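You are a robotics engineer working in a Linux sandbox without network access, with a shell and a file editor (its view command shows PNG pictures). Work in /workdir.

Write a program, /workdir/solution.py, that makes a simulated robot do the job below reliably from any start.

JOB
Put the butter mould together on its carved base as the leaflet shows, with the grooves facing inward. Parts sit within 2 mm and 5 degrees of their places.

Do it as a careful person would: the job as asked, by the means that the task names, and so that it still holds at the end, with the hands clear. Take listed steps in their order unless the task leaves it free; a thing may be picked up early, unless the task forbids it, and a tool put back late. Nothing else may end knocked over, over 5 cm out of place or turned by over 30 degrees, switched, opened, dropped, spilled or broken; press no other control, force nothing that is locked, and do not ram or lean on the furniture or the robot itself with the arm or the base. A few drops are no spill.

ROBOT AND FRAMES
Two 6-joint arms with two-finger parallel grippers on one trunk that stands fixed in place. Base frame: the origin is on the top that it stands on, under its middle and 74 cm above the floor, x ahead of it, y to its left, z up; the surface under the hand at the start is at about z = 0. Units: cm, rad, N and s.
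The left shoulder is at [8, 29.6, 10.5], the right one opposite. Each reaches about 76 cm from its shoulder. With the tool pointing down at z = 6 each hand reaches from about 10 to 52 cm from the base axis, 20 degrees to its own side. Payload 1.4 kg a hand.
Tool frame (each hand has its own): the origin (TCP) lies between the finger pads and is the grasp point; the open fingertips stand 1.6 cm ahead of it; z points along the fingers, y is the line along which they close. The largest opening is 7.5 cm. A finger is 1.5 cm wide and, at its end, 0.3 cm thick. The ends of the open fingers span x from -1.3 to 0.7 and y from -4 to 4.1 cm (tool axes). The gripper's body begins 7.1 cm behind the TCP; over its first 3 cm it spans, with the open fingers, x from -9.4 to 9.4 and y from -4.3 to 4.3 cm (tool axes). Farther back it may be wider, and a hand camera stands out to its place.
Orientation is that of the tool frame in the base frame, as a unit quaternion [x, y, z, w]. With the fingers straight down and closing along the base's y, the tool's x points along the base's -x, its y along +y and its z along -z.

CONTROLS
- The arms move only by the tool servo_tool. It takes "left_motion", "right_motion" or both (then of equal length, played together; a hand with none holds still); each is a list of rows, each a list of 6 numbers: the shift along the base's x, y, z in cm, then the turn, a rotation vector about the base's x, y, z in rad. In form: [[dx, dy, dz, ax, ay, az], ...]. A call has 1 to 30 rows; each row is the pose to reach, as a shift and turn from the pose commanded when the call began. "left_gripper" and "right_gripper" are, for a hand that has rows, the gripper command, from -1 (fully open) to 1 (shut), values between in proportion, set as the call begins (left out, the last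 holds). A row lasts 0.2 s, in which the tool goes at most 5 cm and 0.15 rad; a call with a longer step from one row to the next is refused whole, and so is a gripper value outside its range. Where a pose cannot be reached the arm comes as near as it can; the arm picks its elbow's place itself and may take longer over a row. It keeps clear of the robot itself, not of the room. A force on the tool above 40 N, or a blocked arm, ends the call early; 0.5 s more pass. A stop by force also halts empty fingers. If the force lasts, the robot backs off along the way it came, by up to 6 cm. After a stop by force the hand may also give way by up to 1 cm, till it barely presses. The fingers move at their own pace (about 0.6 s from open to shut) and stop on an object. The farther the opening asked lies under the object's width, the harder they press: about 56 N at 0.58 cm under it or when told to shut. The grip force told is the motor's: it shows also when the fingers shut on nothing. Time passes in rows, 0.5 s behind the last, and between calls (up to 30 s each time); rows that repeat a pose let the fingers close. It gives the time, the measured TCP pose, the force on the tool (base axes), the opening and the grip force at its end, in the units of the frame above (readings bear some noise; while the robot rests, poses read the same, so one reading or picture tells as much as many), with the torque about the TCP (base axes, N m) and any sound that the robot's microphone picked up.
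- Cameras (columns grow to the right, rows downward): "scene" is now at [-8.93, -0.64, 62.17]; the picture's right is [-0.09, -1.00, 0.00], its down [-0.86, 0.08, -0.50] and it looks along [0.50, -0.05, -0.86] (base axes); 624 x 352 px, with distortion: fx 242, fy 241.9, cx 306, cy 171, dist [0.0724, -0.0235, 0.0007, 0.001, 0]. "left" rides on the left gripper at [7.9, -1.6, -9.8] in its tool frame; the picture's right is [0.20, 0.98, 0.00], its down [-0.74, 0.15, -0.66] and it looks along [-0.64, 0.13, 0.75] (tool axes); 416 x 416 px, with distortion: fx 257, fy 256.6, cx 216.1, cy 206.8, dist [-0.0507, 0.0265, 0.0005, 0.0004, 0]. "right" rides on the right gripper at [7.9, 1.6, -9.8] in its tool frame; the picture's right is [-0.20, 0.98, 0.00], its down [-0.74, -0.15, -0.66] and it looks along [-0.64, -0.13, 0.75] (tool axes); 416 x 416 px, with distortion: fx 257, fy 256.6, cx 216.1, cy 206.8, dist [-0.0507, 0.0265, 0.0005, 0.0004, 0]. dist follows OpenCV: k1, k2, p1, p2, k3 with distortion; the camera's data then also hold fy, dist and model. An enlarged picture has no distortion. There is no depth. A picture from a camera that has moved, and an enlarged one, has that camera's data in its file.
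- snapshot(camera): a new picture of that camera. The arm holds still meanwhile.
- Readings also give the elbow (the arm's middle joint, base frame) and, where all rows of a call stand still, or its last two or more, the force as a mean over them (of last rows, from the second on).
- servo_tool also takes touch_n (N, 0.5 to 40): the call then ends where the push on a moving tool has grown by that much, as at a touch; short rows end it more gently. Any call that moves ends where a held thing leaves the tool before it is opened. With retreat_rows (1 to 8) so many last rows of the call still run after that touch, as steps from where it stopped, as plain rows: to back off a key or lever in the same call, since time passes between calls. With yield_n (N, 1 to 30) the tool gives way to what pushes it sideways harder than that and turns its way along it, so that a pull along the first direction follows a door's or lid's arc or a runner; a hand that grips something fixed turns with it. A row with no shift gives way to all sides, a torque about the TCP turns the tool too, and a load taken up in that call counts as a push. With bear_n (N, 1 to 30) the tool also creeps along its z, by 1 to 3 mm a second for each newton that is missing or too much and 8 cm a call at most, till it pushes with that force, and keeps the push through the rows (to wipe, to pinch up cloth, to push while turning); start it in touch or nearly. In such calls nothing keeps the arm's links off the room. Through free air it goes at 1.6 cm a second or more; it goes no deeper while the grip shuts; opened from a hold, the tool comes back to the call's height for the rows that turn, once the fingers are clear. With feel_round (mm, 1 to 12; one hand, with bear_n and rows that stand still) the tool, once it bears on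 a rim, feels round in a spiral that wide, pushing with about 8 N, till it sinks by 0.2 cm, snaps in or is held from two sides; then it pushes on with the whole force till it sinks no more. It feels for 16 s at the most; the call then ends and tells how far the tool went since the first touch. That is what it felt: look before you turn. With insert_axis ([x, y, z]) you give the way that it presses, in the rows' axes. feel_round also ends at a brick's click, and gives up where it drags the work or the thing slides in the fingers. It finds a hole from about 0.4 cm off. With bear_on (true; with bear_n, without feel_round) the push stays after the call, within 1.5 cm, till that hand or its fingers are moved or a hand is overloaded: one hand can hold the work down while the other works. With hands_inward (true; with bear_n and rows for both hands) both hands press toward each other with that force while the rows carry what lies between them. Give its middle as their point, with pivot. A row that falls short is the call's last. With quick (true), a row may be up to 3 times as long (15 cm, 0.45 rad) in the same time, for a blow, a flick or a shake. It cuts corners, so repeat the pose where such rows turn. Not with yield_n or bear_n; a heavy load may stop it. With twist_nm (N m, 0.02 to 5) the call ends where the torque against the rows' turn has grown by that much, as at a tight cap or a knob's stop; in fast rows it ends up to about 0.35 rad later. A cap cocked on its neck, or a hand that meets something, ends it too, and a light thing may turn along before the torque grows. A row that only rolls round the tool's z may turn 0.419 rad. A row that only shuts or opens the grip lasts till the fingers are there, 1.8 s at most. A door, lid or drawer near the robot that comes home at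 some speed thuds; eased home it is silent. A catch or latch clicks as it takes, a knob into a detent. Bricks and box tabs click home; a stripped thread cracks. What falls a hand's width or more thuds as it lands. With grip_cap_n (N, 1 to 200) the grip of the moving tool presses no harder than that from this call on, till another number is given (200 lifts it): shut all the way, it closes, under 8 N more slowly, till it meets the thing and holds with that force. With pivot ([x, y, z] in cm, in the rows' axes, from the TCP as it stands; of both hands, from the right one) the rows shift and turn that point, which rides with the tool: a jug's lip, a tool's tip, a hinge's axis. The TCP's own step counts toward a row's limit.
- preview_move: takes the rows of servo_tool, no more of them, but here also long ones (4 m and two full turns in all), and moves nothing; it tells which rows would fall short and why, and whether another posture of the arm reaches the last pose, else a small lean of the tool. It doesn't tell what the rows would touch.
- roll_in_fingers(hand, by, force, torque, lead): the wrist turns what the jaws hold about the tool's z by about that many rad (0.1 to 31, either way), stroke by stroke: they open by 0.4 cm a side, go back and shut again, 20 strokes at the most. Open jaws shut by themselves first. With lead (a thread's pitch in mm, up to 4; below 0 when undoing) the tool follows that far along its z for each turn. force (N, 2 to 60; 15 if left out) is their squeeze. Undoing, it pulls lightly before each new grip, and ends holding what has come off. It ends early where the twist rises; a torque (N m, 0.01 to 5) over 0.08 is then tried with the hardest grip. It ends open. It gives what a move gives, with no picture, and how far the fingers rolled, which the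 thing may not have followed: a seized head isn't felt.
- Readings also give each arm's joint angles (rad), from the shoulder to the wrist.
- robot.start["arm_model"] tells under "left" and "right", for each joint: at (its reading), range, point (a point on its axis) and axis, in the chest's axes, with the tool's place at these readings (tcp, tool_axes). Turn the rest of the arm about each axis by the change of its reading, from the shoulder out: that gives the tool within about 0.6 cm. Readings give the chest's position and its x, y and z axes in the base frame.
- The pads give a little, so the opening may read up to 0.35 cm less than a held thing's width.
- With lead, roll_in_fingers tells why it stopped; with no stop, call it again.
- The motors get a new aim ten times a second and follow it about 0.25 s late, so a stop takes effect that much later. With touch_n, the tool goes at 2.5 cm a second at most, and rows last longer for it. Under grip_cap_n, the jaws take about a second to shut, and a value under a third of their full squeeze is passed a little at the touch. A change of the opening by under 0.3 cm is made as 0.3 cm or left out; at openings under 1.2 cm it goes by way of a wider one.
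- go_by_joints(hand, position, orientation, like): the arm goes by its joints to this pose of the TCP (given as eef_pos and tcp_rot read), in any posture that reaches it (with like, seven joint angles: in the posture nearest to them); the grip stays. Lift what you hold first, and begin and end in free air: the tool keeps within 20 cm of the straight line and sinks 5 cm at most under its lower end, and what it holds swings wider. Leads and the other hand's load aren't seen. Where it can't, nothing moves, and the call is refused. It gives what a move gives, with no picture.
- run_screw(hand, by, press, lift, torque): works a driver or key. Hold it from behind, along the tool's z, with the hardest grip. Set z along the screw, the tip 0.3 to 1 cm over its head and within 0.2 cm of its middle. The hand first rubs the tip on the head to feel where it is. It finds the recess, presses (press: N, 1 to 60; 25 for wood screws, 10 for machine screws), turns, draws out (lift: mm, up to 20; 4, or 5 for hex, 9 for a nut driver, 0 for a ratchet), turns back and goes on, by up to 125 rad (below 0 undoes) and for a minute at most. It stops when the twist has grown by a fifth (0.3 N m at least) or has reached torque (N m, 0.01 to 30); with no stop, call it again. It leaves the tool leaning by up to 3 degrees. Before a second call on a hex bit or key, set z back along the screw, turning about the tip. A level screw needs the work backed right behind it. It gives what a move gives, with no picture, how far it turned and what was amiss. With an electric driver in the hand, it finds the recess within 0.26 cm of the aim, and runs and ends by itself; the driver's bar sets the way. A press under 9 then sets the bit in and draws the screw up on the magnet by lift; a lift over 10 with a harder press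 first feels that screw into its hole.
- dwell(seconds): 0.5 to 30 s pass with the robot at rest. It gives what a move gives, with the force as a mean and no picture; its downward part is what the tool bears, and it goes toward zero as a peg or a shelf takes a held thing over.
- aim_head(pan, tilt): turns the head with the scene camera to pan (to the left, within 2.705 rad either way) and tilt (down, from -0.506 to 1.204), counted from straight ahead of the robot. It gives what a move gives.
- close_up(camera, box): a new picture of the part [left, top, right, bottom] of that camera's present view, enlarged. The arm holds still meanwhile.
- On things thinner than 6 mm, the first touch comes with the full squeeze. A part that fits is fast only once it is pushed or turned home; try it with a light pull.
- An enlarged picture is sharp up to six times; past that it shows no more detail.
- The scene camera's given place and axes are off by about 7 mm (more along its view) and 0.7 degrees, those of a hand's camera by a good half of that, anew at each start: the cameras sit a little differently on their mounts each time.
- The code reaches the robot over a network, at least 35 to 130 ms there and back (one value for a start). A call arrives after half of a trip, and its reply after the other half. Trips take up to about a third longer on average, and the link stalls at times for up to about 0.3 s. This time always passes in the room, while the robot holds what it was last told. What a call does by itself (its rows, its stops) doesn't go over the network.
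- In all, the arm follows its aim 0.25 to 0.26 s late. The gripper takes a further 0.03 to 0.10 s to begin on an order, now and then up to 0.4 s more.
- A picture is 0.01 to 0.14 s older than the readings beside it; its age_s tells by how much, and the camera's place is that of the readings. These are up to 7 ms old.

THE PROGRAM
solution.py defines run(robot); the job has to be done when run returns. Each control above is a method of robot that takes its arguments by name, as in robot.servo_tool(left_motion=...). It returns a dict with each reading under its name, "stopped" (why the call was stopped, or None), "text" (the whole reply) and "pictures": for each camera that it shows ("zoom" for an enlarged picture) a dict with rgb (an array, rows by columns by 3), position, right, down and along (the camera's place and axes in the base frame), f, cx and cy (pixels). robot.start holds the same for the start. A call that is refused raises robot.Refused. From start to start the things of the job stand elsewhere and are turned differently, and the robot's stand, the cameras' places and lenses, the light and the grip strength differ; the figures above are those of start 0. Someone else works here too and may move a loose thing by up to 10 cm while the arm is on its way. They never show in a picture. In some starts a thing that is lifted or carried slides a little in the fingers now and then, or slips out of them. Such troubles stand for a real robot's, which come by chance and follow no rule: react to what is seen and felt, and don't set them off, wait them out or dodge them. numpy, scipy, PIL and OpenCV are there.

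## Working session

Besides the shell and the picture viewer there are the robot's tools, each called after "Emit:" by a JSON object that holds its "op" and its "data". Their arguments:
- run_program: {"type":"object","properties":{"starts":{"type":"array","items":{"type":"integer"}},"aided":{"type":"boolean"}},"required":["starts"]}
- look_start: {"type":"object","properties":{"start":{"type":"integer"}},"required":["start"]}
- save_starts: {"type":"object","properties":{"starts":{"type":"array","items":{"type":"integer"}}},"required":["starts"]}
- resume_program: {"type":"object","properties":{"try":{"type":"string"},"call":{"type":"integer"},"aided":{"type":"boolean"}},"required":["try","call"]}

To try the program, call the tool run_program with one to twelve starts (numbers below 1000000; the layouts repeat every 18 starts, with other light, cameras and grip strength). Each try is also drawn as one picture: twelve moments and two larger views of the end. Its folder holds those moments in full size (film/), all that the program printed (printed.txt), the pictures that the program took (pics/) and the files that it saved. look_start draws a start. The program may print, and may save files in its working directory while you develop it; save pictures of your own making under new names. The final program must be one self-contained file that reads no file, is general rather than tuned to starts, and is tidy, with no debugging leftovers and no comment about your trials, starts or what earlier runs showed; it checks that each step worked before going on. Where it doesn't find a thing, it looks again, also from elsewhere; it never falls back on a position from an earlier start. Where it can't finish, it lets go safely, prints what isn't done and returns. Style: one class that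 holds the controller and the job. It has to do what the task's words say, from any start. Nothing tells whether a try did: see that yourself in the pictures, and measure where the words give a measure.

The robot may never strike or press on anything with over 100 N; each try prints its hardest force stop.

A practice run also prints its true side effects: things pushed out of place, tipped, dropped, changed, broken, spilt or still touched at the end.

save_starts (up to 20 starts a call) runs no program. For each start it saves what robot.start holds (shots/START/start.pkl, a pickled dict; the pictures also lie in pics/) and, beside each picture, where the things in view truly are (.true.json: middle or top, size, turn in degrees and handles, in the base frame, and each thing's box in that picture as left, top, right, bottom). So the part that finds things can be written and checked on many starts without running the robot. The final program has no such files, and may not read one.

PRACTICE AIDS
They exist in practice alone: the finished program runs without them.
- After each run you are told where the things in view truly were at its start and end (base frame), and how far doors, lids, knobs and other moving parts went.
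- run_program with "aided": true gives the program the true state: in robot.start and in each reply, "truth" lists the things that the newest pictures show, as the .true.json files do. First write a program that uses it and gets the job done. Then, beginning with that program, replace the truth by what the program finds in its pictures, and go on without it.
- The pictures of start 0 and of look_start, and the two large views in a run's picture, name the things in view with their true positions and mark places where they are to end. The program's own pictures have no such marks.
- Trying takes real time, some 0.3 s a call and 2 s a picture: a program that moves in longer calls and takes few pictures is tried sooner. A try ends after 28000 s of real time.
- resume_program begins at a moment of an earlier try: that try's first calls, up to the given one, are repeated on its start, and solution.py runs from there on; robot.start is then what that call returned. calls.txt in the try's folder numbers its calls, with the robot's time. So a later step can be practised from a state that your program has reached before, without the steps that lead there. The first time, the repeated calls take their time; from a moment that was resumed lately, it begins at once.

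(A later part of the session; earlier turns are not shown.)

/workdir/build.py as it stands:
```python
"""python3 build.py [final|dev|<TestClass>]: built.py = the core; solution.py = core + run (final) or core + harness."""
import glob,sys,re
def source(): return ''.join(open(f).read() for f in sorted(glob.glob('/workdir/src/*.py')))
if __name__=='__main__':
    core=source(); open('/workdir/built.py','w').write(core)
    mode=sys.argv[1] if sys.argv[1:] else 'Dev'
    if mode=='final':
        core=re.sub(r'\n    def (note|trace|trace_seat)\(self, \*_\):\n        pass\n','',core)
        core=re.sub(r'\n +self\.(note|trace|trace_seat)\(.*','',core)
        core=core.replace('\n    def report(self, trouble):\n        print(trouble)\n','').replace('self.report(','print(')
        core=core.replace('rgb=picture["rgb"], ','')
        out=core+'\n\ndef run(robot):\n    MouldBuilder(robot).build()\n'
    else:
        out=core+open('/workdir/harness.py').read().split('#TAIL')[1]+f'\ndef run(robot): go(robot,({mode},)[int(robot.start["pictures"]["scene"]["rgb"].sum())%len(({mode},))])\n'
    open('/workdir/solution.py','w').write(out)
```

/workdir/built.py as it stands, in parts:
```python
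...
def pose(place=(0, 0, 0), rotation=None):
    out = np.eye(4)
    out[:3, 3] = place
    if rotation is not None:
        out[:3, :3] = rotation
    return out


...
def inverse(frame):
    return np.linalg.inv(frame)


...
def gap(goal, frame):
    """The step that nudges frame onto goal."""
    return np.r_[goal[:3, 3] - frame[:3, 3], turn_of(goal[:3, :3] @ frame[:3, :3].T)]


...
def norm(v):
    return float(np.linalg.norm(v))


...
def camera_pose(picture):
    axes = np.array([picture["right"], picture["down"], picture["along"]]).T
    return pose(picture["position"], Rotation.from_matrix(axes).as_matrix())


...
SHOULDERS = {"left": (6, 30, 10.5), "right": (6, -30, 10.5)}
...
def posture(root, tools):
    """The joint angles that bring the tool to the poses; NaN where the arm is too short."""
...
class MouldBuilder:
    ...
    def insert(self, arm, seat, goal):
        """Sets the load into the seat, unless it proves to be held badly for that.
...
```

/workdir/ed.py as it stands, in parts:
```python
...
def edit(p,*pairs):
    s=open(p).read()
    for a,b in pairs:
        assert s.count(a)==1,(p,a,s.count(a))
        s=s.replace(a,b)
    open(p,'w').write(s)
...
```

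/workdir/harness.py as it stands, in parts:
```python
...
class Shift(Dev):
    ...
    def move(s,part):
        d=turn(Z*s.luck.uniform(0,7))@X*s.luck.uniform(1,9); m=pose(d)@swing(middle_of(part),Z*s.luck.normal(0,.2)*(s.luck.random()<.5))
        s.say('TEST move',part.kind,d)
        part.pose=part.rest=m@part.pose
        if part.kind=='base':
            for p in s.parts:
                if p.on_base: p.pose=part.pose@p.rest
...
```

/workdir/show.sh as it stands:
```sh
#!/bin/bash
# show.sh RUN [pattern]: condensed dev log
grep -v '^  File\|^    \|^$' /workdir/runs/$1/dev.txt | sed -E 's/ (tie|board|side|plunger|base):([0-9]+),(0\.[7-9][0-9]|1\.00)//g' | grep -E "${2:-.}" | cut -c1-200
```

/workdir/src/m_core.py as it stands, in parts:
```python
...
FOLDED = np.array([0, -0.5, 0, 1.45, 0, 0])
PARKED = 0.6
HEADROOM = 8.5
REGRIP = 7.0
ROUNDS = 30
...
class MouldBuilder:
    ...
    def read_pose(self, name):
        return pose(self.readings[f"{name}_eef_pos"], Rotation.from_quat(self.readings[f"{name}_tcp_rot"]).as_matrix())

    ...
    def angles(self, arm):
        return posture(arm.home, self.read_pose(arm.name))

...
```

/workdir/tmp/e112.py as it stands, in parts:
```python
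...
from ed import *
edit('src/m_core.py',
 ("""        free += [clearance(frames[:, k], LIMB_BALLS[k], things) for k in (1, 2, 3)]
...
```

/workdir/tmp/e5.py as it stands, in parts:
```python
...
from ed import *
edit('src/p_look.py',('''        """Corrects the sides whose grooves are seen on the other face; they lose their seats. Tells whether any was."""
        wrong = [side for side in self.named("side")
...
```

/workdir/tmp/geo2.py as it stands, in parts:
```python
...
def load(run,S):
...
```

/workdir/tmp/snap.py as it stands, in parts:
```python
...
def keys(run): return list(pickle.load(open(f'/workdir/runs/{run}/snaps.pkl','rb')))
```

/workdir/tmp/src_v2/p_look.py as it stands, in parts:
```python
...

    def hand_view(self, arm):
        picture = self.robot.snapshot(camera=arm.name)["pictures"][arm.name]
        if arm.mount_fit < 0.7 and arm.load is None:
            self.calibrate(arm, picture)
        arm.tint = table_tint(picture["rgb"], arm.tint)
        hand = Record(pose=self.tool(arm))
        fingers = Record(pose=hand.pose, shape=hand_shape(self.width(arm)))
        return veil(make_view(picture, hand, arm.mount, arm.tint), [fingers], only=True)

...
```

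```bash
cd /workdir && cat src/a_math.py src/n_survey.py
```

```text
"""Assembles the butter mould in the leaflet's order: sides, end boards, ties, plunger.

Lengths are in cm, angles in rad, poses are 4 x 4 matrices. The parts are found by fitting
their known shapes to the pictures, and the same fit tells where each hand truly is.
"""
import itertools
from types import SimpleNamespace as Record

import cv2
import numpy as np
from scipy.optimize import least_squares
from scipy.sparse.csgraph import dijkstra
from scipy.spatial.transform import Rotation

DEG = np.pi / 180
X, Y, Z = np.eye(3)


# ---------------------------------------------------------------- poses

def turn(vector):
    return cv2.Rodrigues(np.asarray(vector, float))[0]


def turn_of(rotation):
    return Rotation.from_matrix(rotation).as_rotvec()


def pose(place=(0, 0, 0), rotation=None):
    out = np.eye(4)
    out[:3, 3] = place
    if rotation is not None:
        out[:3, :3] = rotation
    return out


def flat_pose(x, y, z, yaw):
    return pose((x, y, z), turn(Z * yaw))


def swing(point, vector):
    """The motion that turns by the rotation vector about the point."""
    return pose(point, turn(vector)) @ pose(-np.asarray(point, float))


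def inverse(frame):
    return np.linalg.inv(frame)


def carry(frame, points):
    return np.asarray(points, float) @ frame[:3, :3].T + frame[:3, 3]


def nudge(frame, step):
    """The frame, shifted by step[:3] and turned about its own origin by step[3:], in base axes."""
    return pose(frame[:3, 3] + step[:3], turn(step[3:]) @ frame[:3, :3])


def gap(goal, frame):
    """The step that nudges frame onto goal."""
    return np.r_[goal[:3, 3] - frame[:3, 3], turn_of(goal[:3, :3] @ frame[:3, :3].T)]


def blend(first, second, share):
    return nudge(first, gap(second, first) * share)


def lifted(frame, height):
    return pose(Z * height) @ frame


def lever(arm):
    """The matrix that turns a step of a body into the step of its point at that offset."""
    out = np.eye(6)
    out[:3, 3:] = np.cross(arm, np.eye(3))
    return out


def norm(v):
    return float(np.linalg.norm(v))


def unit(v):
    return v / (np.linalg.norm(v, axis=-1, keepdims=True) + 1e-12)

    # ------------------------------------------------------------ the scene camera

    def scene_view(self, picture):
        self.head.tint = table_tint(picture["rgb"], self.head.tint)
        return veil(make_view(picture, self.head, camera_pose(picture), self.head.tint), self.robot_blocks())

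    def turn_head(self, pan):
        """A wide view, with the head turned by pan from where it looks at the work."""
        aim = np.add(self.head.aim, (pan, 0))
        if norm(aim - self.readings["head pan, tilt"]) > 0.02:
            self.readings = self.robot.aim_head(pan=float(aim[0]), tilt=float(aim[1]))
        picture = self.robot.snapshot(camera="scene")["pictures"]["scene"]
        if self.head.wide is not None:
            motion = camera_pose(picture) @ inverse(self.head.wide.mount)
            self.head.pose = motion @ self.head.pose @ inverse(motion)
        self.head.wide = self.scene_view(picture)
        return self.head.wide

    def head_link(self):
        return link(self.head, None, self.head.pose, (0.5, 0.5, 0.5, 0.01, 0.01, 0.01), self.head.wide.mount[:3, 3])

    def zoom_box(self, box, power):
        """The box of the wide view, widened to the picture's proportions and enlarged by power at most."""
        size = self.head.wide.size
        span = size * np.clip(((box[2:] - box[:2] + 10) / size).max(), 1 / power, 1)
        corner = np.clip((box[:2] + box[2:] - span) / 2, 0, size - span)
        return np.r_[corner, corner + span].astype(int)

    def zoom(self, box):
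        return self.scene_view(self.robot.close_up(camera="scene", box=box.tolist())["pictures"]["zoom"])

    def robot_blocks(self):
        return self.fixtures() + [piece for arm in self.arms for piece in self.body(arm)]

    def standing(self):
        return [part for part in self.parts if part.in_hand is None]

    def map_room(self):
        """Finds the table, the walls and the leaflet."""
        views = [self.turn_head(pan) for pan in (0.6, -0.6, 0)]
        layers = np.any([map_layers(view, self.robot_blocks()) for view in views], 0)
        layers[..., 1:] &= ~layers[..., :1]
        rim = table_outline(layers)
        self.table = cv2.fillConvexPoly(np.zeros(layers.shape[:2], np.uint8), rim, 1)
        self.room = find_walls(layers, rim) + find_leaflet(layers, self.table)
        self.bare = cv2.morphologyEx(layers[..., 0].astype(np.uint8), cv2.MORPH_CLOSE, disc(2))
        self.inland = cv2.distanceTransform(self.table, cv2.DIST_L2, 3) * CELL
        self.bare &= self.inland > 6

    def on_the_table(self, view):
        """Where the view looks at the table within the arms' reach, and not at the leaflet."""
        places = ground_point(view, np.dstack(np.meshgrid(*map(np.arange, view.size))), 2)
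        cells = ((places[..., :2] - MAP_CORNER) / CELL).astype(np.float32)
        inside = cv2.remap(self.table, cells[..., 0], cells[..., 1], cv2.INTER_NEAREST) > 0
        near = np.min([np.linalg.norm(places - arm.home[:3, 3], axis=-1) for arm in self.arms], 0) < 82
        faces = [block(thing.pose, (-21, 21, 0, 1, 0.5, 30)) for thing in self.room if thing.pose[2, 2] < 0.99]
        loads = [block(arm.load.pose, (arm.load.shape.bounds.T + (-2, 2)).ravel()) for arm in self.arms if arm.load]
        return inside & near & (silhouette(view, faces + loads) == 0)

    def missing(self):
        return [kind for kind, count in COUNTS.items() if sum(part.kind == kind for part in self.parts) < count]

    def close_views(self, wide):
        """Enlarged views of all the wood and brass that the wide view shows on the table."""
        tinted = (wide.red + 0.25 * wide.yellow > 0.17) & (wide.yellow > 0) & self.on_the_table(wide)
        boxes = []
        for patch in sorted(patches(wide, tinted, 4), key=lambda patch: -norm(patch.box[2:] - patch.box[:2])):
            if not any((box[:2] < patch.box[:2] - 4).all() and (box[2:] > patch.box[2:] + 4).all() for box in boxes):
                boxes.append(self.zoom_box(patch.box, 3.5))
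        return [self.zoom(box) for box in boxes]

    def identify(self, views):
        """Adds the parts that the views show and that aren't known yet."""
        found, sought = [], {kind: SHAPES[kind] for kind in self.missing()}
        if self.riders:
            sought["base"] = loaded_base(self.riders)
        for view in views:
            region, tried = self.on_the_table(view), []
            for _ in range(8):
                fresh = [patch for patch in patches(view, wood_left(view, self.parts + found) & region, 5)
                         if in_frame(view, patch.box.reshape(2, 2), 1).all()
                         and not any(norm(patch.box - box) < 8 for box in tried)]
                if not fresh:
                    break
                tried.append(fresh[0].box)
                part = spot(view, fresh[0], sought, self.parts + found)
                found += [part] if part else []
        for part in sorted(found, key=lambda part: (part.kind != "base", -part.share)):
            if part.kind in self.missing():
                part.shape = SHAPES[part.kind]
                self.parts.append(part)
            while part.kind == "base" and self.riders:
                self.parts.append(self.riders.pop())
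                self.parts[-1].pose = part.pose @ self.parts[-1].rest

    def search_seats(self, views):
        """Adds a missing part that has fallen into its seat."""
        kind = self.next_kind()
        for seat in self.free_seats(kind) if kind in self.missing() and self.named("base") else ():
            part = new_part(kind, seat)
            part.on_base, part.seat = True, seat
            self.parts.append(part)
            seen, share = self.measure_seat(part, views)
            if seen > 25 and share > 0.8:
                return self.check_seat(part, views)
            self.forget(part)

    def refit(self, views, reaches):
        parts = self.standing()
        result = fit(views, parts, [self.head_link()] + [self.part_link(part) for part in parts], reaches, 4)
        self.accept()
        return result

    def gone(self, wide):
        """The parts in whose places the wide view shows the table."""
        table = np.hypot(wide.red, wide.yellow) < 0.11
        masks = [(part, silhouette(wide, [part]) > 0) for part in self.standing()]
        return [part for part, mask in masks
                if (table & mask).sum() > (0.25 if part.kind == "base" else 0.55) * mask.sum()]

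    def watch(self):
        for part in self.gone(self.turn_head(0)):
            raise RuntimeError(f"a {part.kind} has been moved")

    def forget_moved(self, wide, views):
        """Forgets the parts that the pictures don't show in their places.

        It takes more to doubt a part that a hand's camera has clearly shown in its seat.
        """
        for part in sorted(self.gone(wide), key=lambda part: part.kind != "base"):
            self.forget(part)
        result = self.refit(views, (6, 4, 3, 2))
        for part in self.standing():
            if part.seat is None and doubted(result, part, 0.55):
                self.forget(part)
        for part in [part for part in self.parts if part.seat is not None]:
            unclear = doubted(result, part, CLEAN_FIT[part.kind] - 0.2 * part.proofs)
            if unclear or misfit(part.kind, part.rest, part.seat) > 1 + 0.2 * part.proofs:
                self.check_seat(part, views)

    def forget(self, part):
        """Drops what is known of a part's place. Parts that are seated on a forgotten base are kept as its riders."""
        if part.kind == "base":
            self.riders += [other for other in self.parts if other.seat is not None]
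            self.parts = [other for other in self.parts if not other.on_base]
        self.parts = [other for other in self.parts if other is not part]

    def survey(self):
        """Clears the view and finds all the parts. While one is missing, the head turns and the arms move aside."""
        for arm in self.arms:
            if self.table is None:
                self.drive(arm, FOLDED + np.eye(6)[0] * self.angles(arm)[0])
        for arm in self.arms:
            self.park(arm)
            if arm.lost:
                arm.root, arm.bias, arm.doubt, arm.lost = arm.home, np.zeros(6), FIRST_DOUBT, False
        if self.table is None:
            self.map_room()
        for pan, azimuth in ((0, PARKED), (0.5, PARKED), (-0.5, PARKED), (0, 1.3), (0.5, -0.2), (-0.5, -0.2)):
            for arm in self.arms:
                self.park(arm, azimuth)
            wide = self.turn_head(pan)
            views = self.close_views(wide)
            self.forget_moved(wide, views)
            self.identify(views)
            self.refit(views, (3, 2, 2))
            self.check_grooves(views)
            self.search_seats(views)
            if not self.missing():
                break
        else:
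            self.riders = self.riders[:-1]
            raise RuntimeError("cannot find: " + ", ".join(self.missing()))
        for arm in self.arms:
            self.park(arm)
        if pan:
            self.turn_head(0)
        if self.first_place is None:
            self.first_place = self.base().pose
```

```bash
cd /workdir && cat > tmp/t_rest.py <<'E'
import sys,glob,pickle
sys.path.insert(0,'/workdir')
from built import *
np.set_printoptions(precision=2,suppress=True,linewidth=170)
rows=[]
for d in sorted(glob.glob('/workdir/runs/03[12]_start*')+glob.glob('/workdir/runs/028_start*')):
    try: L=pickle.load(open(d+'/log.pkl','rb'))
    except Exception as e: print(d,e); continue
    def rp(r,n): return pose(r[f'{n}_eef_pos'],Rotation.from_quat(r[f'{n}_tcp_rot']).as_matrix())
    mounts={n:inverse(rp(L[0][2],n))@camera_pose(L[0][2]['pictures'][n]) for n in('left','right')}
    last=L[0][2]; first=True
    for i,(n,kw,r) in enumerate(L):
        if n=='snapshot' and kw['camera']!='scene':
            if first: print([k for k in r if k!='pictures'], {k:v for k,v in r['pictures'][kw['camera']].items() if k!='rgb'}.keys()); first=False
            c=kw['camera']; g=gap(camera_pose(r['pictures'][c])@inverse(mounts[c]),rp(last,c))
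            rows.append((norm(g[:3]),np.degrees(norm(g[3:])),d[-8:],i,posture(pose(SHOULDERS[c]),rp(last,c))))
        elif 'left_eef_pos' in r: last=r
    del L
a=np.array([r[:2] for r in rows]); print(len(a),np.percentile(a,[50,75,90,95,98,99,100],axis=0).T)
for r in sorted(rows,key=lambda r:-r[0])[:25]: print(round(r[0],2),round(r[1],2),*r[2:])
E
python3 tmp/t_rest.py 2>&1 | uniq | tail -40
```

```text
['stopped', 'text', 'taken'] dict_keys(['position', 'right', 'down', 'along', 'f', 'cx', 'cy', 'fy', 'dist', 'model', 'age_s'])
651 [[0.13 0.2  0.28 0.33 0.36 0.38 0.71]
 [0.13 0.18 0.22 0.25 0.3  0.37 1.35]]
0.71 1.35 start247 124 [-0.14  0.92 -1.09  1.43  0.25 -0.44]
0.47 0.34 start248 169 [ 0.94  0.21  0.09  1.32  0.84 -1.35]
0.47 0.65 start257 136 [ 0.21  0.19 -0.08  1.38  0.45 -0.98]
0.45 0.26 start248 173 [ 0.93  0.32  0.03  1.1   0.89 -1.35]
0.44 0.09 start255 86 [ 1.06 -0.14  0.35  1.36  0.05 -1.53]
0.38 0.39 start258 201 [ 1.1  -0.28  0.29  1.44  0.01 -1.16]
0.38 0.06 start255 340 [ 0.64  0.39 -0.24  1.43 -0.11 -1.61]
0.38 0.06 start255 344 [ 0.6   0.5  -0.28  1.36 -0.05 -1.64]
0.37 0.58 start253 391 [-0.21  0.93 -0.99  1.15  0.43 -0.57]
0.37 0.25 start260 284 [ 0.55  0.61 -0.42  1.3  -0.34 -1.77]
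0.37 0.37 start258 215 [ 1.08 -0.29  0.29  1.43  0.03 -1.16]
0.37 0.27 start258 112 [ 0.96 -0.27  0.28  1.39  0.14 -1.28]
0.37 0.27 start258 234 [ 1.06 -0.22  0.44  1.31  0.04 -1.19]
0.36 0.14 start258 273 [ 1.1  -0.24  0.5   1.26  0.02 -1.16]
0.36 0.55 start257 127 [-0.2   0.91 -0.89  1.25  0.4  -0.77]
0.36 0.2 start255 317 [ 0.63  0.38 -0.24  1.43 -0.1  -1.61]
0.36 0.14 start255 89 [ 1.06 -0.14  0.51  1.21  0.06 -1.54]
0.35 0.14 start255 321 [ 0.61  0.5  -0.29  1.36 -0.05 -1.63]
0.35 0.17 start255 352 [ 0.61  0.47 -0.15  1.24 -0.07 -1.64]
0.35 0.03 start255 324 [ 0.6   0.5  -0.25  1.33 -0.07 -1.63]
0.35 0.24 start258 126 [ 0.96 -0.2   0.61  1.07  0.15 -1.29]
0.35 0.18 start258 162 [ 0.96  0.    0.06  1.46  0.02 -1.28]
0.35 0.17 start258 285 [ 1.09 -0.23  0.45  1.31  0.01 -1.17]
0.35 0.32 start248 44 [ 1.13  0.21  0.14  1.22  0.12 -1.21]
0.34 0.18 start254 241 [ 0.7   0.21 -0.14  1.48 -0.12 -1.71]
```

```bash
cd /workdir && sed -n '120,130p' runs/028_start247/calls.txt | cut -c1-200; grep -n "^12[0-9] " runs/028_start247/dev.txt | cut -c1-220; cat > solution.py <<'E'
import numpy as np
def run(robot):
    print(robot.start['time'],robot.start['right_eef_pos'])
    for k in range(10):
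        p=robot.snapshot(camera='right')['pictures']['right']
        print('cam',np.round(p['position'],2),p['age_s'])
        if k>=3:
            r=robot.dwell(seconds=0.5); print(r['time'],r['right_eef_pos'],r['right_tcp_rot'])
E
```

```text
120 187.2 s servo_tool
121 188.4 s servo_tool
122 191.5 s servo_tool
123 191.6 s snapshot
124 191.8 s snapshot
125 193.4 s servo_tool
126 195.4 s servo_tool
127 195.5 s snapshot
128 197.4 s servo_tool
129 201.0 s servo_tool
130 201.1 s snapshot
64:124 192s   look30 r sw=0.15 hand[5.7 -0.8 12.4 | -0.24 -2.01 -0.07] st=3.2 tie:50,0.89 board:61,0.95
65:124 192s plan board at [ 58.53 -34.75] n=1 right cost 7.8 slant 30 twist -20 pad [0.  0.  4.4] -> seat [-5.8  0.   2.2]
66:127 195s   look31 r sw=0.12 hand[-6.5 1.1 -14.7 | 0.32 2.49 -0.03] st=5.7 tie:42,0.99 board:73,0.90
67:127 195s   look32 r sw=0.22 hand[-6.5 1.1 -14.7 | 0.32 2.49 -0.03] st=5.7 tie:42,0.99 board:73,0.90
68:127 195s TROUBLE the right hand does not see the parts where they were
```

Emit:
{"op": "resume_program", "data": {"try": "028_start247", "call": 122}}

```text
start 247: the program ran to its end; ended at 201 s after 17 calls; force stops 0; side effects: none; picture: runs/033_start247/film.png
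truly, at the start (base frame, cm): carved mould base middle [36.3, -24.2, 1.1], turned -176.0 degrees; grooved mould side middle [12.3, -15.1, 3.1], turned -43.0 degrees; mould end board middle [49.2, -33.6, 2.7], turned -33.0 degrees; brass tie middle [57.1, -19.1, 1.3], turned -22.0 degrees; grooved mould side middle [21.9, 1.0, 3.1], turned -38.0 degrees; mould end board middle [58.6, -35.2, 2.7], turned -30.0 degrees; brass tie middle [37.6, -2.7, 1.3], turned 46.0 degrees; butter plunger middle [25.6, 10.7, 4.2], turned -34.0 degrees; coarse salt crock middle [21.2, 45.3, 6.0], turned -30.0 degrees; butter mould leaflet middle [59.5, 6.0, 13.3], turned -46.0 degrees
truly, at the end (base frame, cm): carved mould base middle [36.3, -24.2, 1.1], turned -176.0 degrees; grooved mould side middle [36.0, -20.6, 4.5], turned -176.0 degrees; mould end board middle [42.0, -23.9, 4.9], turned 4.0 degrees; brass tie middle [57.1, -19.1, 1.3], turned -22.0 degrees; grooved mould side middle [36.5, -28.0, 4.5], turned 4.0 degrees; mould end board middle [58.6, -35.2, 2.7], turned -30.0 degrees; brass tie middle [37.6, -2.7, 1.3], turned 46.0 degrees; butter plunger middle [25.6, 10.7, 4.2], turned -34.0 degrees; coarse salt crock middle [21.2, 45.3, 6.0], turned -30.0 degrees; butter mould leaflet middle [59.5, 6.0, 13.3], turned -46.0 degrees
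191.5 [55.43, -34.75, 12.24]
cam [ 44.89 -37.43  18.85] 0.097
cam [ 44.97 -37.43  19.  ] 0.094
cam [ 44.96 -37.43  18.99] 0.092
cam [ 44.96 -37.43  18.98] 0.089
193.1 [55.46, -34.73, 11.82] [-0.164, 0.967, 0.076, 0.181]
cam [ 44.83 -37.37  18.21] 0.1
194.4 [55.54, -34.74, 11.9] [-0.165, 0.967, 0.075, 0.182]
cam [ 45.02 -37.39  18.43] 0.079
195.6 [55.77, -34.8, 12.23] [-0.165, 0.966, 0.074, 0.187]
cam [ 45.02 -37.41  18.46] 0.08
196.8 [55.77, -34.8, 12.23] [-0.165, 0.966, 0.074, 0.187]
cam [ 45.02 -37.41  18.46] 0.079
198.1 [55.77, -34.8, 12.23] [-0.165, 0.966, 0.074, 0.187]
cam [ 45.02 -37.42  18.46] 0.09
199.3 [55.77, -34.8, 12.23] [-0.165, 0.966, 0.074, 0.187]
cam [ 45.02 -37.42  18.46] 0.102
200.6 [55.77, -34.8, 12.23] [-0.165, 0.966, 0.074, 0.187]
```

```bash
cd /workdir && ls runs/033_start247/pics | tail -30; python3 - <<'E'
import cv2,glob,numpy as np,json
fs=sorted(glob.glob('/workdir/runs/033_start247/pics/*right.png'))[-11:]
ims=[cv2.imread(f,0).astype(np.float32) for f in fs]
t=ims[-1][110:200,150:280]
for f,im in zip(fs,ims):
    r=cv2.matchTemplate(im,t,cv2.TM_CCOEFF_NORMED); y,x=np.unravel_index(r.argmax(),r.shape)
    j=json.load(open(f[:-4]+'.json'))
    print(f[-14:],x-150,y-110,round(r.max(),2),np.round(j['position'],2),np.round(j['along'],3))
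cv2.imwrite('/workdir/tmp/a.png',np.hstack([cv2.imread(f) for f in (fs[-10],fs[-7],fs[-1])]))
E
```

```text
147_right.json
147_right.png
148_right.json
148_right.png
149_right.json
149_right.png
150_right.json
150_right.png
152_right.json
152_right.png
155_right.json
155_right.png
157_right.json
157_right.png
159_right.json
159_right.png
161_right.json
161_right.png
163_right.json
163_right.png
/147_right.png 0 -24 0.88 [ 44.89 -37.43  18.85] [ 0.86   0.219 -0.461]
/148_right.png 0 -24 0.88 [ 44.97 -37.43  19.  ] [ 0.865  0.218 -0.452]
/149_right.png 0 -20 0.89 [ 44.96 -37.43  18.99] [ 0.864  0.218 -0.453]
/150_right.png -1 -11 0.93 [ 44.96 -37.43  18.98] [ 0.864  0.218 -0.454]
/152_right.png -1 9 0.94 [ 44.83 -37.37  18.21] [ 0.857  0.218 -0.468]
/155_right.png -1 4 0.97 [ 45.02 -37.39  18.43] [ 0.863  0.217 -0.457]
/157_right.png 0 0 0.99 [ 45.02 -37.41  18.46] [ 0.864  0.216 -0.455]
/159_right.png 0 0 0.99 [ 45.02 -37.41  18.46] [ 0.864  0.216 -0.455]
/161_right.png 0 0 0.99 [ 45.02 -37.42  18.46] [ 0.864  0.216 -0.455]
/163_right.png 0 0 1.0 [ 45.02 -37.42  18.46] [ 0.864  0.216 -0.455]
```

View /workdir/tmp/a.png

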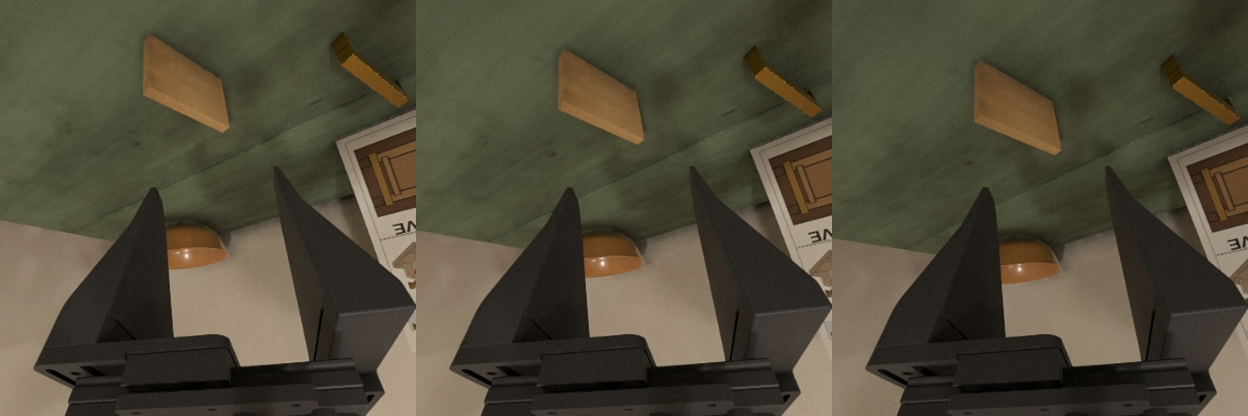

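```bash
cd /workdir && cat > tmp/t_rest2.py <<'E'
import sys,glob,pickle
sys.path.insert(0,'/workdir')
from built import *
np.set_printoptions(precision=2,suppress=True,linewidth=170)
L=pickle.load(open('/workdir/runs/028_start247/log.pkl','rb'))
def rp(r,n): return pose(r[f'{n}_eef_pos'],Rotation.from_quat(r[f'{n}_tcp_rot']).as_matrix())
mounts={n:inverse(rp(L[0][2],n))@camera_pose(L[0][2]['pictures'][n]) for n in('left','right')}
print(mounts['right'][:3,3])
t=pose([55.77, -34.8, 12.23],Rotation.from_quat([-0.165, 0.966, 0.074, 0.187]).as_matrix())
print((t@mounts['right'])[:3,3],'vs 45.02 -37.42 18.46')
t=pose([55.43, -34.75, 12.24],rp(L[122][2],'right')[:3,:3]); print((t@mounts['right'])[:3,3],'vs 44.89 -37.43 18.85')
last=L[0][2]
for i,(n,kw,r) in enumerate(L[:130]):
    if n=='snapshot' and kw['camera']!='scene':
        c=kw['camera']; g=gap(camera_pose(r['pictures'][c])@inverse(mounts[c]),rp(last,c))
        print(i,c,g[:3],np.degrees(g[3:]),posture(pose(SHOULDERS[c]),rp(last,c)))
    elif 'left_eef_pos' in r: last=r
E
python3 tmp/t_rest2.py
```

```text
[ 7.84  1.75 -9.94]
[ 44.96 -37.48  18.49] vs 45.02 -37.42 18.46
[ 44.73 -37.47  18.67] vs 44.89 -37.43 18.85
20 right [-0.03  0.13 -0.07] [-0.02  0.07  0.05] [ 0.93 -0.26  0.52  0.68  0.1   1.62]
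23 right [-0.06  0.02 -0.  ] [ 0.05 -0.01  0.05] [ 1.    0.3   0.04  1.29 -0.09  1.67]
32 right [ 0.02 -0.05  0.02] [-0.02 -0.01 -0.02] [ 0.05 -0.2   0.28  1.43  0.03 -0.01]
36 right [0.01 0.01 0.  ] [0.1  0.01 0.1 ] [0.06 0.23 0.14 1.13 0.02 0.01]
39 right [0.04 0.02 0.01] [ 0.1  -0.06 -0.06] [0.06 0.24 0.15 1.11 0.02 0.01]
43 right [0.01 0.   0.02] [ 0.03 -0.04  0.09] [0.06 0.24 0.19 1.06 0.02 0.  ]
47 right [ 0.03  0.03 -0.01] [-0.03 -0.01  0.09] [0.06 0.22 0.09 1.19 0.02 0.  ]
53 right [0.05 0.21 0.02] [ 0.24 -0.03 -0.03] [ 1.2  -0.52  0.59  1.49  0.15 -1.18]
56 right [ 0.09  0.24 -0.08] [ 0.13 -0.04 -0.03] [ 1.18 -0.41  0.68  1.3   0.15 -1.2 ]
65 right [-0.01  0.08 -0.01] [ 0.01 -0.09  0.03] [ 0.27  0.01  0.09  1.42 -0.    0.21]
69 right [-0. -0. -0.] [-0.03 -0.04  0.04] [ 0.27  0.27  0.1   1.15 -0.01  0.22]
72 right [ 0.01 -0.01 -0.02] [ 0.1  -0.03  0.03] [ 0.28  0.27  0.11  1.12 -0.02  0.22]
76 right [ 0.02 -0.01 -0.01] [ 0.08 -0.12 -0.06] [ 0.28  0.27  0.15  1.08 -0.01  0.22]
80 right [ 0.04 -0.   -0.02] [ 0.02 -0.06 -0.05] [ 0.28  0.25  0.04  1.2  -0.01  0.22]
86 right [-0.11  0.27  0.  ] [0.06 0.16 0.07] [-0.27  0.54 -0.36  1.37  0.25  1.88]
91 right [0.12 0.11 0.05] [ 0.15 -0.2  -0.  ] [-0.1   0.66 -0.5   1.34  0.24 -1.06]
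100 right [0.13 0.15 0.04] [ 0.22 -0.04 -0.05] [ 0.15  0.22 -0.18  1.46  0.27 -1.47]
104 right [0.13 0.17 0.01] [ 0.18 -0.03 -0.04] [ 0.16  0.43 -0.33  1.51  0.26 -1.46]
107 right [0.16 0.17 0.02] [ 0.24 -0.01 -0.09] [ 0.16  0.43 -0.3   1.48  0.27 -1.47]
114 right [0.17 0.15 0.06] [ 0.29 -0.07 -0.06] [ 0.16  0.42 -0.06  1.25  0.27 -1.47]
118 right [0.12 0.2  0.02] [ 0.2   0.01 -0.02] [ 0.15  0.42 -0.18  1.38  0.26 -1.47]
124 right [0.4  0.   0.59] [-0.21 -1.34 -0.03] [-0.14  0.92 -1.09  1.43  0.25 -0.44]
127 right [0.13 0.09 0.02] [ 0.13 -0.04 -0.04] [-0.18  0.95 -0.91  1.27  0.41 -0.8 ]
```

```bash
cd /workdir && cp -r src tmp/src_v3 && python3 - <<'E'
from ed import edit
edit('src/p_look.py',
('''    def hand_view(self, arm):
''','''    def come_to_rest(self, arm):
        """A stretched arm sways for some seconds after a move."""
        for _ in range(8 if self.angles(arm)[2] < STRETCHED else 0):
            before = self.read_pose(arm.name)
            self.readings = self.robot.dwell(seconds=0.8)
            if norm(gap(self.read_pose(arm.name), before)) < 0.03:
                break

    def hand_view(self, arm):
        self.come_to_rest(arm)
'''))
edit('src/m_core.py',('PARKED = 0.6\n','PARKED = 0.6\nSTRETCHED = -0.6\n'))
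E
python3 build.py Dev && python3 -c "import solution"
```

```text
(no output)
```

Emit:
{"op": "run_program", "data": {"starts": [265,275,276,283,293,294]}}

```text
start 265: the program ran to its end; ended at 623 s after 424 calls; force stops 0; side effects: none; picture: runs/034_start265/film.png
truly, at the start (base frame, cm): carved mould base middle [36.3, -24.2, 1.1], turned -176.0 degrees; grooved mould side middle [12.3, -15.1, 3.1], turned -43.0 degrees; mould end board middle [49.2, -33.6, 2.7], turned -33.0 degrees; brass tie middle [57.1, -19.1, 1.3], turned -22.0 degrees; grooved mould side middle [21.9, 1.0, 3.1], turned -38.0 degrees; mould end board middle [58.6, -35.2, 2.7], turned -30.0 degrees; brass tie middle [37.6, -2.7, 1.3], turned 46.0 degrees; butter plunger middle [25.6, 10.7, 4.2], turned -34.0 degrees; coarse salt crock middle [21.2, 45.3, 6.0], turned -30.0 degrees; butter mould leaflet middle [59.5, 6.0, 13.3], turned -46.0 degrees
truly, at the end (base frame, cm): carved mould base middle [36.3, -24.2, 1.1], turned -176.0 degrees; grooved mould side middle [36.0, -20.5, 4.5], turned -177.0 degrees; mould end board middle [42.1, -23.9, 4.9], turned 4.0 degrees; brass tie middle [28.9, -24.7, 7.1], turned 3.0 degrees; grooved mould side middle [36.5, -27.9, 4.5], turned 4.0 degrees; mould end board middle [30.5, -24.6, 4.9], turned -176.0 degrees; brass tie middle [43.7, -23.8, 7.1], turned 4.0 degrees; butter plunger middle [36.4, -24.2, 6.4], turned 4.0 degrees; coarse salt crock middle [21.2, 45.3, 6.0], turned -30.0 degrees
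137 the right hand does not see the parts where they were
150 the right hand does not see the parts where they were
260 the board does not go in
304 the tie slipped out of the fingers
The butter mould is put together.
calls 425 real 661 cpu 49 seated 7

start 275: the program ran to its end; ended at 748 s after 482 calls; force stops 0; side effects: none; picture: runs/034_start275/film.png
truly, at the start (base frame, cm): carved mould base middle [42.4, -12.8, 1.1], turned -20.0 degrees; grooved mould side middle [13.2, -16.9, 3.1], turned -70.0 degrees; mould end board middle [51.2, -31.3, 2.7], turned -72.0 degrees; brass tie middle [68.9, -29.4, 1.3], turned 23.0 degrees; grooved mould side middle [25.7, 7.0, 3.1], turned -38.0 degrees; mould end board middle [57.8, -36.3, 2.7], turned -56.0 degrees; brass tie middle [28.8, -21.5, 1.3], turned 35.0 degrees; butter plunger middle [38.9, 21.7, 4.2], turned 83.0 degrees; coarse salt crock middle [21.2, 45.3, 6.0], turned -30.0 degrees; butter mould leaflet middle [62.0, 3.6, 13.3], turned -45.0 degrees
truly, at the end (base frame, cm): carved mould base middle [42.3, -12.8, 1.1], turned -20.0 degrees; grooved mould side middle [43.6, -9.3, 4.5], turned 160.0 degrees; mould end board middle [36.8, -10.8, 4.9], turned -20.0 degrees; brass tie middle [35.3, -10.4, 7.1], turned 160.0 degrees; grooved mould side middle [41.1, -16.3, 4.5], turned -20.0 degrees; mould end board middle [47.8, -14.8, 4.9], turned -20.0 degrees; brass tie middle [49.3, -15.3, 7.1], turned 160.0 degrees; butter plunger middle [42.4, -12.9, 6.4], turned -20.0 degrees; coarse salt crock middle [21.2, 45.3, 6.0], turned -30.0 degrees
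123 the side does not go in
171 the side does not go in
323 the tie slipped out of the fingers
The butter mould is put together.
calls 483 real 789 cpu 51 seated 7

start 276: the program ran to its end; ended at 406 s after 395 calls; force stops 0; side effects: none; picture: runs/034_start276/film.png
truly, at the start (base frame, cm): carved mould base middle [25.4, -9.6, 1.1], turned -140.0 degrees; grooved mould side middle [3.7, -14.1, 3.1], turned -36.0 degrees; mould end board middle [35.4, -31.5, 2.7], turned -53.0 degrees; brass tie middle [46.8, -22.2, 1.3], turned 16.0 degrees; grooved mould side middle [10.7, 4.5, 3.1], turned -73.0 degrees; mould end board middle [35.3, -38.9, 2.7], turned -22.0 degrees; brass tie middle [16.2, -24.6, 1.3], turned 110.0 degrees; butter plunger middle [21.6, 23.5, 4.2], turned -43.0 degrees; coarse salt crock middle [10.6, 48.8, 6.0], turned -30.0 degrees; butter mould leaflet middle [51.6, 8.1, 13.3], turned -44.0 degrees
truly, at the end (base frame, cm): carved mould base middle [25.4, -9.6, 1.1], turned -140.0 degrees; grooved mould side middle [27.8, -12.4, 4.5], turned 40.0 degrees; mould end board middle [21.0, -13.3, 4.9], turned 40.0 degrees; brass tie middle [31.1, -4.8, 7.1], turned -140.0 degrees; grooved mould side middle [23.0, -6.8, 4.5], turned -140.0 degrees; mould end board middle [29.9, -5.9, 4.9], turned 40.0 degrees; brass tie middle [13.4, -28.3, 0.6], turned -31.0 degrees; butter plunger middle [21.6, 23.5, 4.2], turned -43.0 degrees; coarse salt crock middle [10.6, 48.8, 6.0], turned -30.0 degrees
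23 the right hand does not see the parts where they were
211 no way to take the tie
218 no way to take the tie
224 no way to take the tie
242 the fingers missed the tie
251 no way to take the tie
257 no way to take the tie
263 no way to take the tie
269 no way to take the tie
275 no way to take the tie
281 no way to take the tie
287 no way to take the tie
293 no way to take the tie
299 no way to take the tie
305 no way to take the tie
311 no way to take the tie
317 no way to take the tie
323 no way to take the tie
329 no way to take the tie
335 no way to take the tie
341 no way to take the tie
347 no way to take the tie
353 no way to take the tie
359 no way to take the tie
365 no way to take the tie
371 no way to take the tie
377 no way to take the tie
383 no way to take the tie
389 no way to take the tie
395 no way to take the tie
Not done: 1 x tie, 1 x plunger
calls 396 real 521 cpu 92 seated 5

start 283: the program ran to its end; ended at 423 s after 282 calls; force stops 0; side effects: none; picture: runs/034_start283/film.png
truly, at the start (base frame, cm): carved mould base middle [36.3, -24.2, 1.1], turned -176.0 degrees; grooved mould side middle [12.3, -15.1, 3.1], turned -43.0 degrees; mould end board middle [49.2, -33.6, 2.7], turned -33.0 degrees; brass tie middle [57.1, -19.1, 1.3], turned -22.0 degrees; grooved mould side middle [21.9, 1.0, 3.1], turned -38.0 degrees; mould end board middle [58.6, -35.2, 2.7], turned -30.0 degrees; brass tie middle [37.6, -2.7, 1.3], turned 46.0 degrees; butter plunger middle [25.6, 10.7, 4.2], turned -34.0 degrees; coarse salt crock middle [21.2, 45.3, 6.0], turned -30.0 degrees; butter mould leaflet middle [59.5, 6.0, 13.3], turned -46.0 degrees
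truly, at the end (base frame, cm): carved mould base middle [36.3, -24.2, 1.1], turned -176.0 degrees; grooved mould side middle [36.1, -20.5, 4.5], turned -176.0 degrees; mould end board middle [42.1, -23.8, 4.9], turned 4.0 degrees; brass tie middle [29.0, -24.6, 7.1], turned 3.0 degrees; grooved mould side middle [36.6, -27.9, 4.5], turned 3.0 degrees; mould end board middle [30.5, -24.6, 4.9], turned 4.0 degrees; brass tie middle [43.8, -23.7, 7.1], turned -177.0 degrees; butter plunger middle [36.2, -24.2, 6.4], turned -176.0 degrees; coarse salt crock middle [21.2, 45.3, 6.0], turned -30.0 degrees
233 a plunger has been moved
The butter mould is put together.
calls 283 real 434 cpu 36 seated 7

start 293: the program ran to its end; ended at 471 s after 320 calls; force stops 0; side effects: none; picture: runs/034_start293/film.png
truly, at the start (base frame, cm): carved mould base middle [42.4, -12.8, 1.1], turned -20.0 degrees; grooved mould side middle [13.2, -16.9, 3.1], turned -70.0 degrees; mould end board middle [51.2, -31.3, 2.7], turned -72.0 degrees; brass tie middle [68.9, -29.4, 1.3], turned 23.0 degrees; grooved mould side middle [25.7, 7.0, 3.1], turned -38.0 degrees; mould end board middle [57.8, -36.3, 2.7], turned -56.0 degrees; brass tie middle [28.8, -21.5, 1.3], turned 35.0 degrees; butter plunger middle [38.9, 21.7, 4.2], turned 83.0 degrees; coarse salt crock middle [21.2, 45.3, 6.0], turned -30.0 degrees; butter mould leaflet middle [62.0, 3.6, 13.3], turned -45.0 degrees
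truly, at the end (base frame, cm): carved mould base middle [42.4, -12.8, 1.1], turned -20.0 degrees; grooved mould side middle [43.6, -9.3, 4.5], turned 160.0 degrees; mould end board middle [36.9, -10.8, 4.9], turned -20.0 degrees; brass tie middle [49.3, -15.3, 7.1], turned 160.0 degrees; grooved mould side middle [41.1, -16.3, 4.5], turned -20.0 degrees; mould end board middle [47.8, -14.8, 4.9], turned -20.0 degrees; brass tie middle [35.4, -10.4, 7.1], turned 160.0 degrees; butter plunger middle [42.4, -12.9, 6.4], turned -19.0 degrees; coarse salt crock middle [21.2, 45.3, 6.0], turned -30.0 degrees
The butter mould is put together.
calls 321 real 493 cpu 36 seated 7

start 294: the program ran to its end; ended at 456 s after 318 calls; force stops 0; side effects: none; picture: runs/034_start294/film.png
truly, at the start (base frame, cm): carved mould base middle [25.4, -9.6, 1.1], turned -140.0 degrees; grooved mould side middle [3.7, -14.1, 3.1], turned -36.0 degrees; mould end board middle [35.4, -31.5, 2.7], turned -53.0 degrees; brass tie middle [46.8, -22.2, 1.3], turned 16.0 degrees; grooved mould side middle [10.7, 4.5, 3.1], turned -73.0 degrees; mould end board middle [35.3, -38.9, 2.7], turned -22.0 degrees; brass tie middle [16.2, -24.6, 1.3], turned 110.0 degrees; butter plunger middle [21.6, 23.5, 4.2], turned -43.0 degrees; coarse salt crock middle [10.6, 48.8, 6.0], turned -30.0 degrees; butter mould leaflet middle [51.6, 8.1, 13.3], turned -44.0 degrees
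truly, at the end (base frame, cm): carved mould base middle [25.4, -9.6, 1.1], turned -140.0 degrees; grooved mould side middle [27.8, -12.5, 4.5], turned 40.0 degrees; mould end board middle [21.0, -13.3, 4.9], turned 40.0 degrees; brass tie middle [19.6, -14.4, 7.1], turned -140.0 degrees; grooved mould side middle [23.0, -6.8, 4.5], turned -140.0 degrees; mould end board middle [29.9, -5.9, 4.9], turned 40.0 degrees; brass tie middle [31.1, -4.9, 7.1], turned -140.0 degrees; butter plunger middle [25.4, -9.6, 6.4], turned -140.0 degrees; coarse salt crock middle [10.6, 48.8, 6.0], turned -30.0 degrees
23 the right hand does not see the parts where they were
The butter mould is put together.
calls 319 real 494 cpu 46 seated 7
```

```bash
cd /workdir && ./show.sh 034_start276 | sed -n '1,12p'; echo ...; ./show.sh 034_start276 | awk '$1>=195 && $1<=262'; echo; ./show.sh 034_start294 'plan tie|at grip' 
```

```text
18 14s survey: base(25.4,-10.5,1.1) tie(16.2,-25.5,1.3) plunger(21.7,22.6,4.2) tie(46.8,-23.2,1.3) board(35.5,-32.5,2.7) board(35.4,-40.0,2.7) side(10.7,3.6,3.1) side(3.7,-15.0,3.1)
18 14s plan side at [10.72  3.58] n=1 right cost 6.2 slant 0 twist 40 pad [0. 0. 5.] -> seat [ 0.  -3.7  1.4]
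18 14s plan side at [10.72  3.58] n=1 right cost 0.0 slant 0 twist 0 pad [0. 0. 5.] -> seat [0.  3.7 1.4]
18 14s plan side at [  3.69 -15.  ] n=1 right cost 4.6 slant 0 twist 20 pad [0. 0. 5.] -> seat [ 0.  -3.7  1.4]
18 14s plan side at [  3.69 -15.  ] n=1 right cost 0.6 slant 7 twist 0 pad [0. 0. 5.] -> seat [0.  3.7 1.4]
18 14s plan side at [10.72  3.58] n=1 right cost 0.0 slant 0 twist 0 pad [0. 0. 5.] -> seat [0.  3.7 1.4]
23 36s   look1 r sw=0.47 hand[13.0 -34.5 9.8 | -3.78 -1.20 0.98] st=2.7 base:93,0.43 side:89,0.62 side:20,0.00
23 36s   look2 r sw=0.57 hand[13.0 -34.5 9.8 | -3.78 -1.20 0.98] st=2.7 base:93,0.43 side:89,0.62 side:20,0.00
23 36s   look3 r sw=0.57 hand[7.2 -0.3 -6.0 | -3.92 -1.21 0.16] st=1.6 base:64,0.21 plunger:14,0.24 side:108,0.51
23 36s   look4 r sw=0.57 hand[2.9 11.2 -9.3 | 0.36 0.09 0.73] st=1.1 plunger:20,0.00 side:113,0.45
23 36s TROUBLE the right hand does not see the parts where they were
33 42s survey: base(25.4,-10.5,1.1) tie(16.1,-25.5,1.3) plunger(21.7,22.6,4.2) tie(46.9,-23.2,1.3) board(35.5,-32.5,2.7) board(35.4,-39.9,2.7) side(10.7,3.6,3.1) side(3.7,-15.0,3.1)
...
195 286s   look43 r sw=0.14 hand[-0.6 0.0 1.2 | 0.10 0.12 -0.04] st=0.6 load[0.2 -0.4 0.0 | -0.07 0.13 0.06]
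199 292s   look44 r sw=0.00 hand[-0.7 0.3 0.0 | 0.01 0.23 0.03] st=0.8 load[-0.1 -0.3 0.1 | -0.03 0.09 0.01]
202 296s   look45 r sw=0.00 hand[-0.2 -0.1 0.1 | -0.00 0.05 -0.03] st=0.3 load[0.1 -0.1 -0.0 | -0.02 0.00 -0.05]
202 296s hover seen [-0.6 -0.1 -0.9 | 0.02 0.17 0.10] F [0.3, -0.4, -1.3] w 1.02
203 302s entered [-0.4 0.5 0.3 | 0.10 -0.04 -0.15] F [-3.4, -4.1, -2.3] w 1.02
207 307s   look46 r sw=0.00 hand[0.3 0.1 0.3 | 0.13 0.02 -0.07] st=0.6 load[-0.2 0.0 0.2 | -0.01 -0.16 -0.07]
207 307s down seen [0.1 0.1 1.4 | 0.19 -0.79 -0.13] F [-0.7, -0.6, 0.3] w 1.02
211 310s   look47 r sw=0.00 hand[0.2 -0.6 -0.6 | -0.10 0.18 -0.09] st=0.8
211 310s seat tie 110 0.95 [0.1 0.0 0.9 | 0.34 -0.28 -0.00]
211 310s plan tie none
211 310s TROUBLE no way to take the tie
218 315s survey: base(25.4,-10.6,1.1) tie(16.1,-25.7,1.3) plunger(21.6,22.7,4.2) tie(31.1,-5.7,7.2)S board(21.0,-14.4,5.1)S board(29.8,-6.7,5.1)S side(23.0,-7.7,4.6)S side(27.7,-13.4,4.7)S
218 315s plan tie none
218 315s TROUBLE no way to take the tie
224 315s survey: base(25.4,-10.6,1.1) tie(16.1,-25.7,1.3) plunger(21.6,22.7,4.2) tie(31.1,-5.7,7.2)S board(21.0,-14.4,5.1)S board(29.8,-6.7,5.1)S side(23.0,-7.7,4.7)S side(27.7,-13.4,4.7)S
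224 315s plan tie none
224 315s TROUBLE no way to take the tie
230 315s survey: base(25.4,-10.6,1.1) tie(31.1,-5.7,7.2)S board(20.9,-14.3,5.1)S board(29.8,-6.7,5.1)S side(23.0,-7.7,4.7)S side(27.7,-13.4,4.8)S tie(16.1,-25.7,1.3) plunger(21.6,22.7,4.2)
230 315s plan tie at [ 16.12 -25.71] n=1 right cost 17.7 slant 8 twist 55 pad [ 0.  -3.8  1.9] -> rest [ 46.  -21.5  -0. ]
234 328s   look48 r sw=0.43 hand[0.9 -18.0 3.4 | -2.23 0.75 0.29] st=1.5
234 328s plan tie at [ 16.04 -25.81] n=1 right cost 17.6 slant 8 twist 55 pad [ 0.  -3.8  1.9] -> rest [ 44.5 -24.5  -0. ]
237 331s   look49 r sw=0.00 hand[0.8 0.1 -2.7 | -0.09 0.37 -0.05] st=1.5
240 338s at grip [0.3 -0.0 -0.8 | 0.18 -0.25 -0.08] F [0.3, 0.0, 0.2] w 7.47
242 340s TROUBLE the fingers missed the tie
251 348s survey: base(25.4,-10.6,1.1) tie(31.1,-5.7,7.1)S board(20.9,-14.3,5.1)S board(29.8,-6.7,5.1)S side(23.0,-7.7,4.6)S side(27.7,-13.4,4.7)S plunger(21.6,22.7,4.2) tie(13.0,-29.3,1.3)
251 348s plan tie none
251 348s TROUBLE no way to take the tie
257 348s survey: base(25.4,-10.6,1.1) tie(31.1,-5.7,7.1)S board(20.9,-14.3,5.1)S board(29.8,-6.7,5.1)S side(23.0,-7.7,4.6)S side(27.7,-13.4,4.7)S plunger(21.6,22.7,4.2) tie(13.0,-29.3,1.3)
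257 348s plan tie none
257 348s TROUBLE no way to take the tie

44 61s at grip [0.7 0.0 -0.4 | 0.18 -0.11 -0.18] F [0.0, 0.0, -0.1] w 3.39
78 108s at grip [0.2 1.5 -1.7 | 0.13 -0.08 0.05] F [-0.4, 1.5, -0.9] w 3.39
113 160s at grip [0.7 -0.4 -1.0 | -0.16 -0.06 0.00] F [0.5, -0.8, 0.0] w 2.85
150 212s at grip [1.1 -0.3 -0.3 | 0.12 -0.25 -0.19] F [-0.7, 0.3, -0.2] w 2.82
175 243s plan tie at [ 16.37 -25.08] n=1 right cost 15.7 slant 15 twist -20 pad [ 0.  -3.8  1.9] -> rest [ 48.5 -42.5  -0. ]
175 243s plan tie at [ 16.37 -25.08] n=1 right cost 15.4 slant 15 twist -20 pad [ 0.  -3.8  1.9] -> rest [ 50.5 -43.   -0. ]
175 243s plan tie at [ 46.98 -22.66] n=1 right cost 1.1 slant 0 twist 0 pad [0.  0.  2.4] -> seat [7.4 0.  5.8]
175 243s plan tie at [ 46.98 -22.66] n=1 right cost 0.8 slant 0 twist 0 pad [0.  0.  2.2] -> seat [-7.4  0.   5.8]
175 243s plan tie at [ 46.98 -22.66] n=1 right cost 0.8 slant 0 twist 0 pad [0.  0.  2.2] -> seat [-7.4  0.   5.8]
181 255s plan tie at [ 47.11 -22.65] n=1 right cost 0.8 slant 0 twist 0 pad [0.  0.  2.2] -> seat [-7.4  0.   5.8]
189 273s at grip [-0.5 -1.1 -1.3 | 0.21 -0.01 -0.24] F [-4.8, -0.1, -1.7] w 3.12
191 276s plan tie at [ 46.95 -22.67] n=1 right cost 0.5 slant 0 twist 0 pad [0.  0.  2.2] -> seat [-7.4  0.   5.8]
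216 312s plan tie at [ 16.36 -25.15] n=1 right cost 15.7 slant 15 twist -20 pad [ 0.  -3.8  1.9] -> rest [ 45.5 -22.5  -0. ]
220 319s plan tie at [ 16.42 -25.08] n=1 right cost 15.7 slant 15 twist -20 pad [ 0.  -3.8  1.9] -> rest [ 45.  -24.5  -0. ]
226 330s at grip [-0.7 -1.1 1.0 | -0.38 0.56 0.07] F [0.1, -0.9, 1.5] w 4.74
228 332s plan tie at [ 16.42 -23.74] n=1 right cost 8.0 slant 15 twist 0 pad [ 0.  -3.8  1.9] -> rest [ 46. -22.  -0.]
240 348s plan tie at [ 46.05 -22.14] n=1 right cost 1.1 slant 0 twist 0 pad [0.  0.  2.4] -> seat [7.4 0.  5.8]
246 358s plan tie at [ 46.16 -22.07] n=1 right cost 1.2 slant 0 twist 0 pad [0.  0.  2.4] -> seat [7.4 0.  5.8]
252 367s at grip [0.2 -0.3 -0.7 | 0.05 0.11 0.16] F [0.3, 0.5, -0.3] w 3.06
254 370s plan tie at [ 46.   -22.06] n=1 right cost 0.5 slant 0 twist 0 pad [0.  0.  2.4] -> seat [7.4 0.  5.8]
286 416s at grip [0.8 -0.4 -1.0 | -0.07 0.02 0.09] F [0.4, 0.2, -0.6] w 5.04
```

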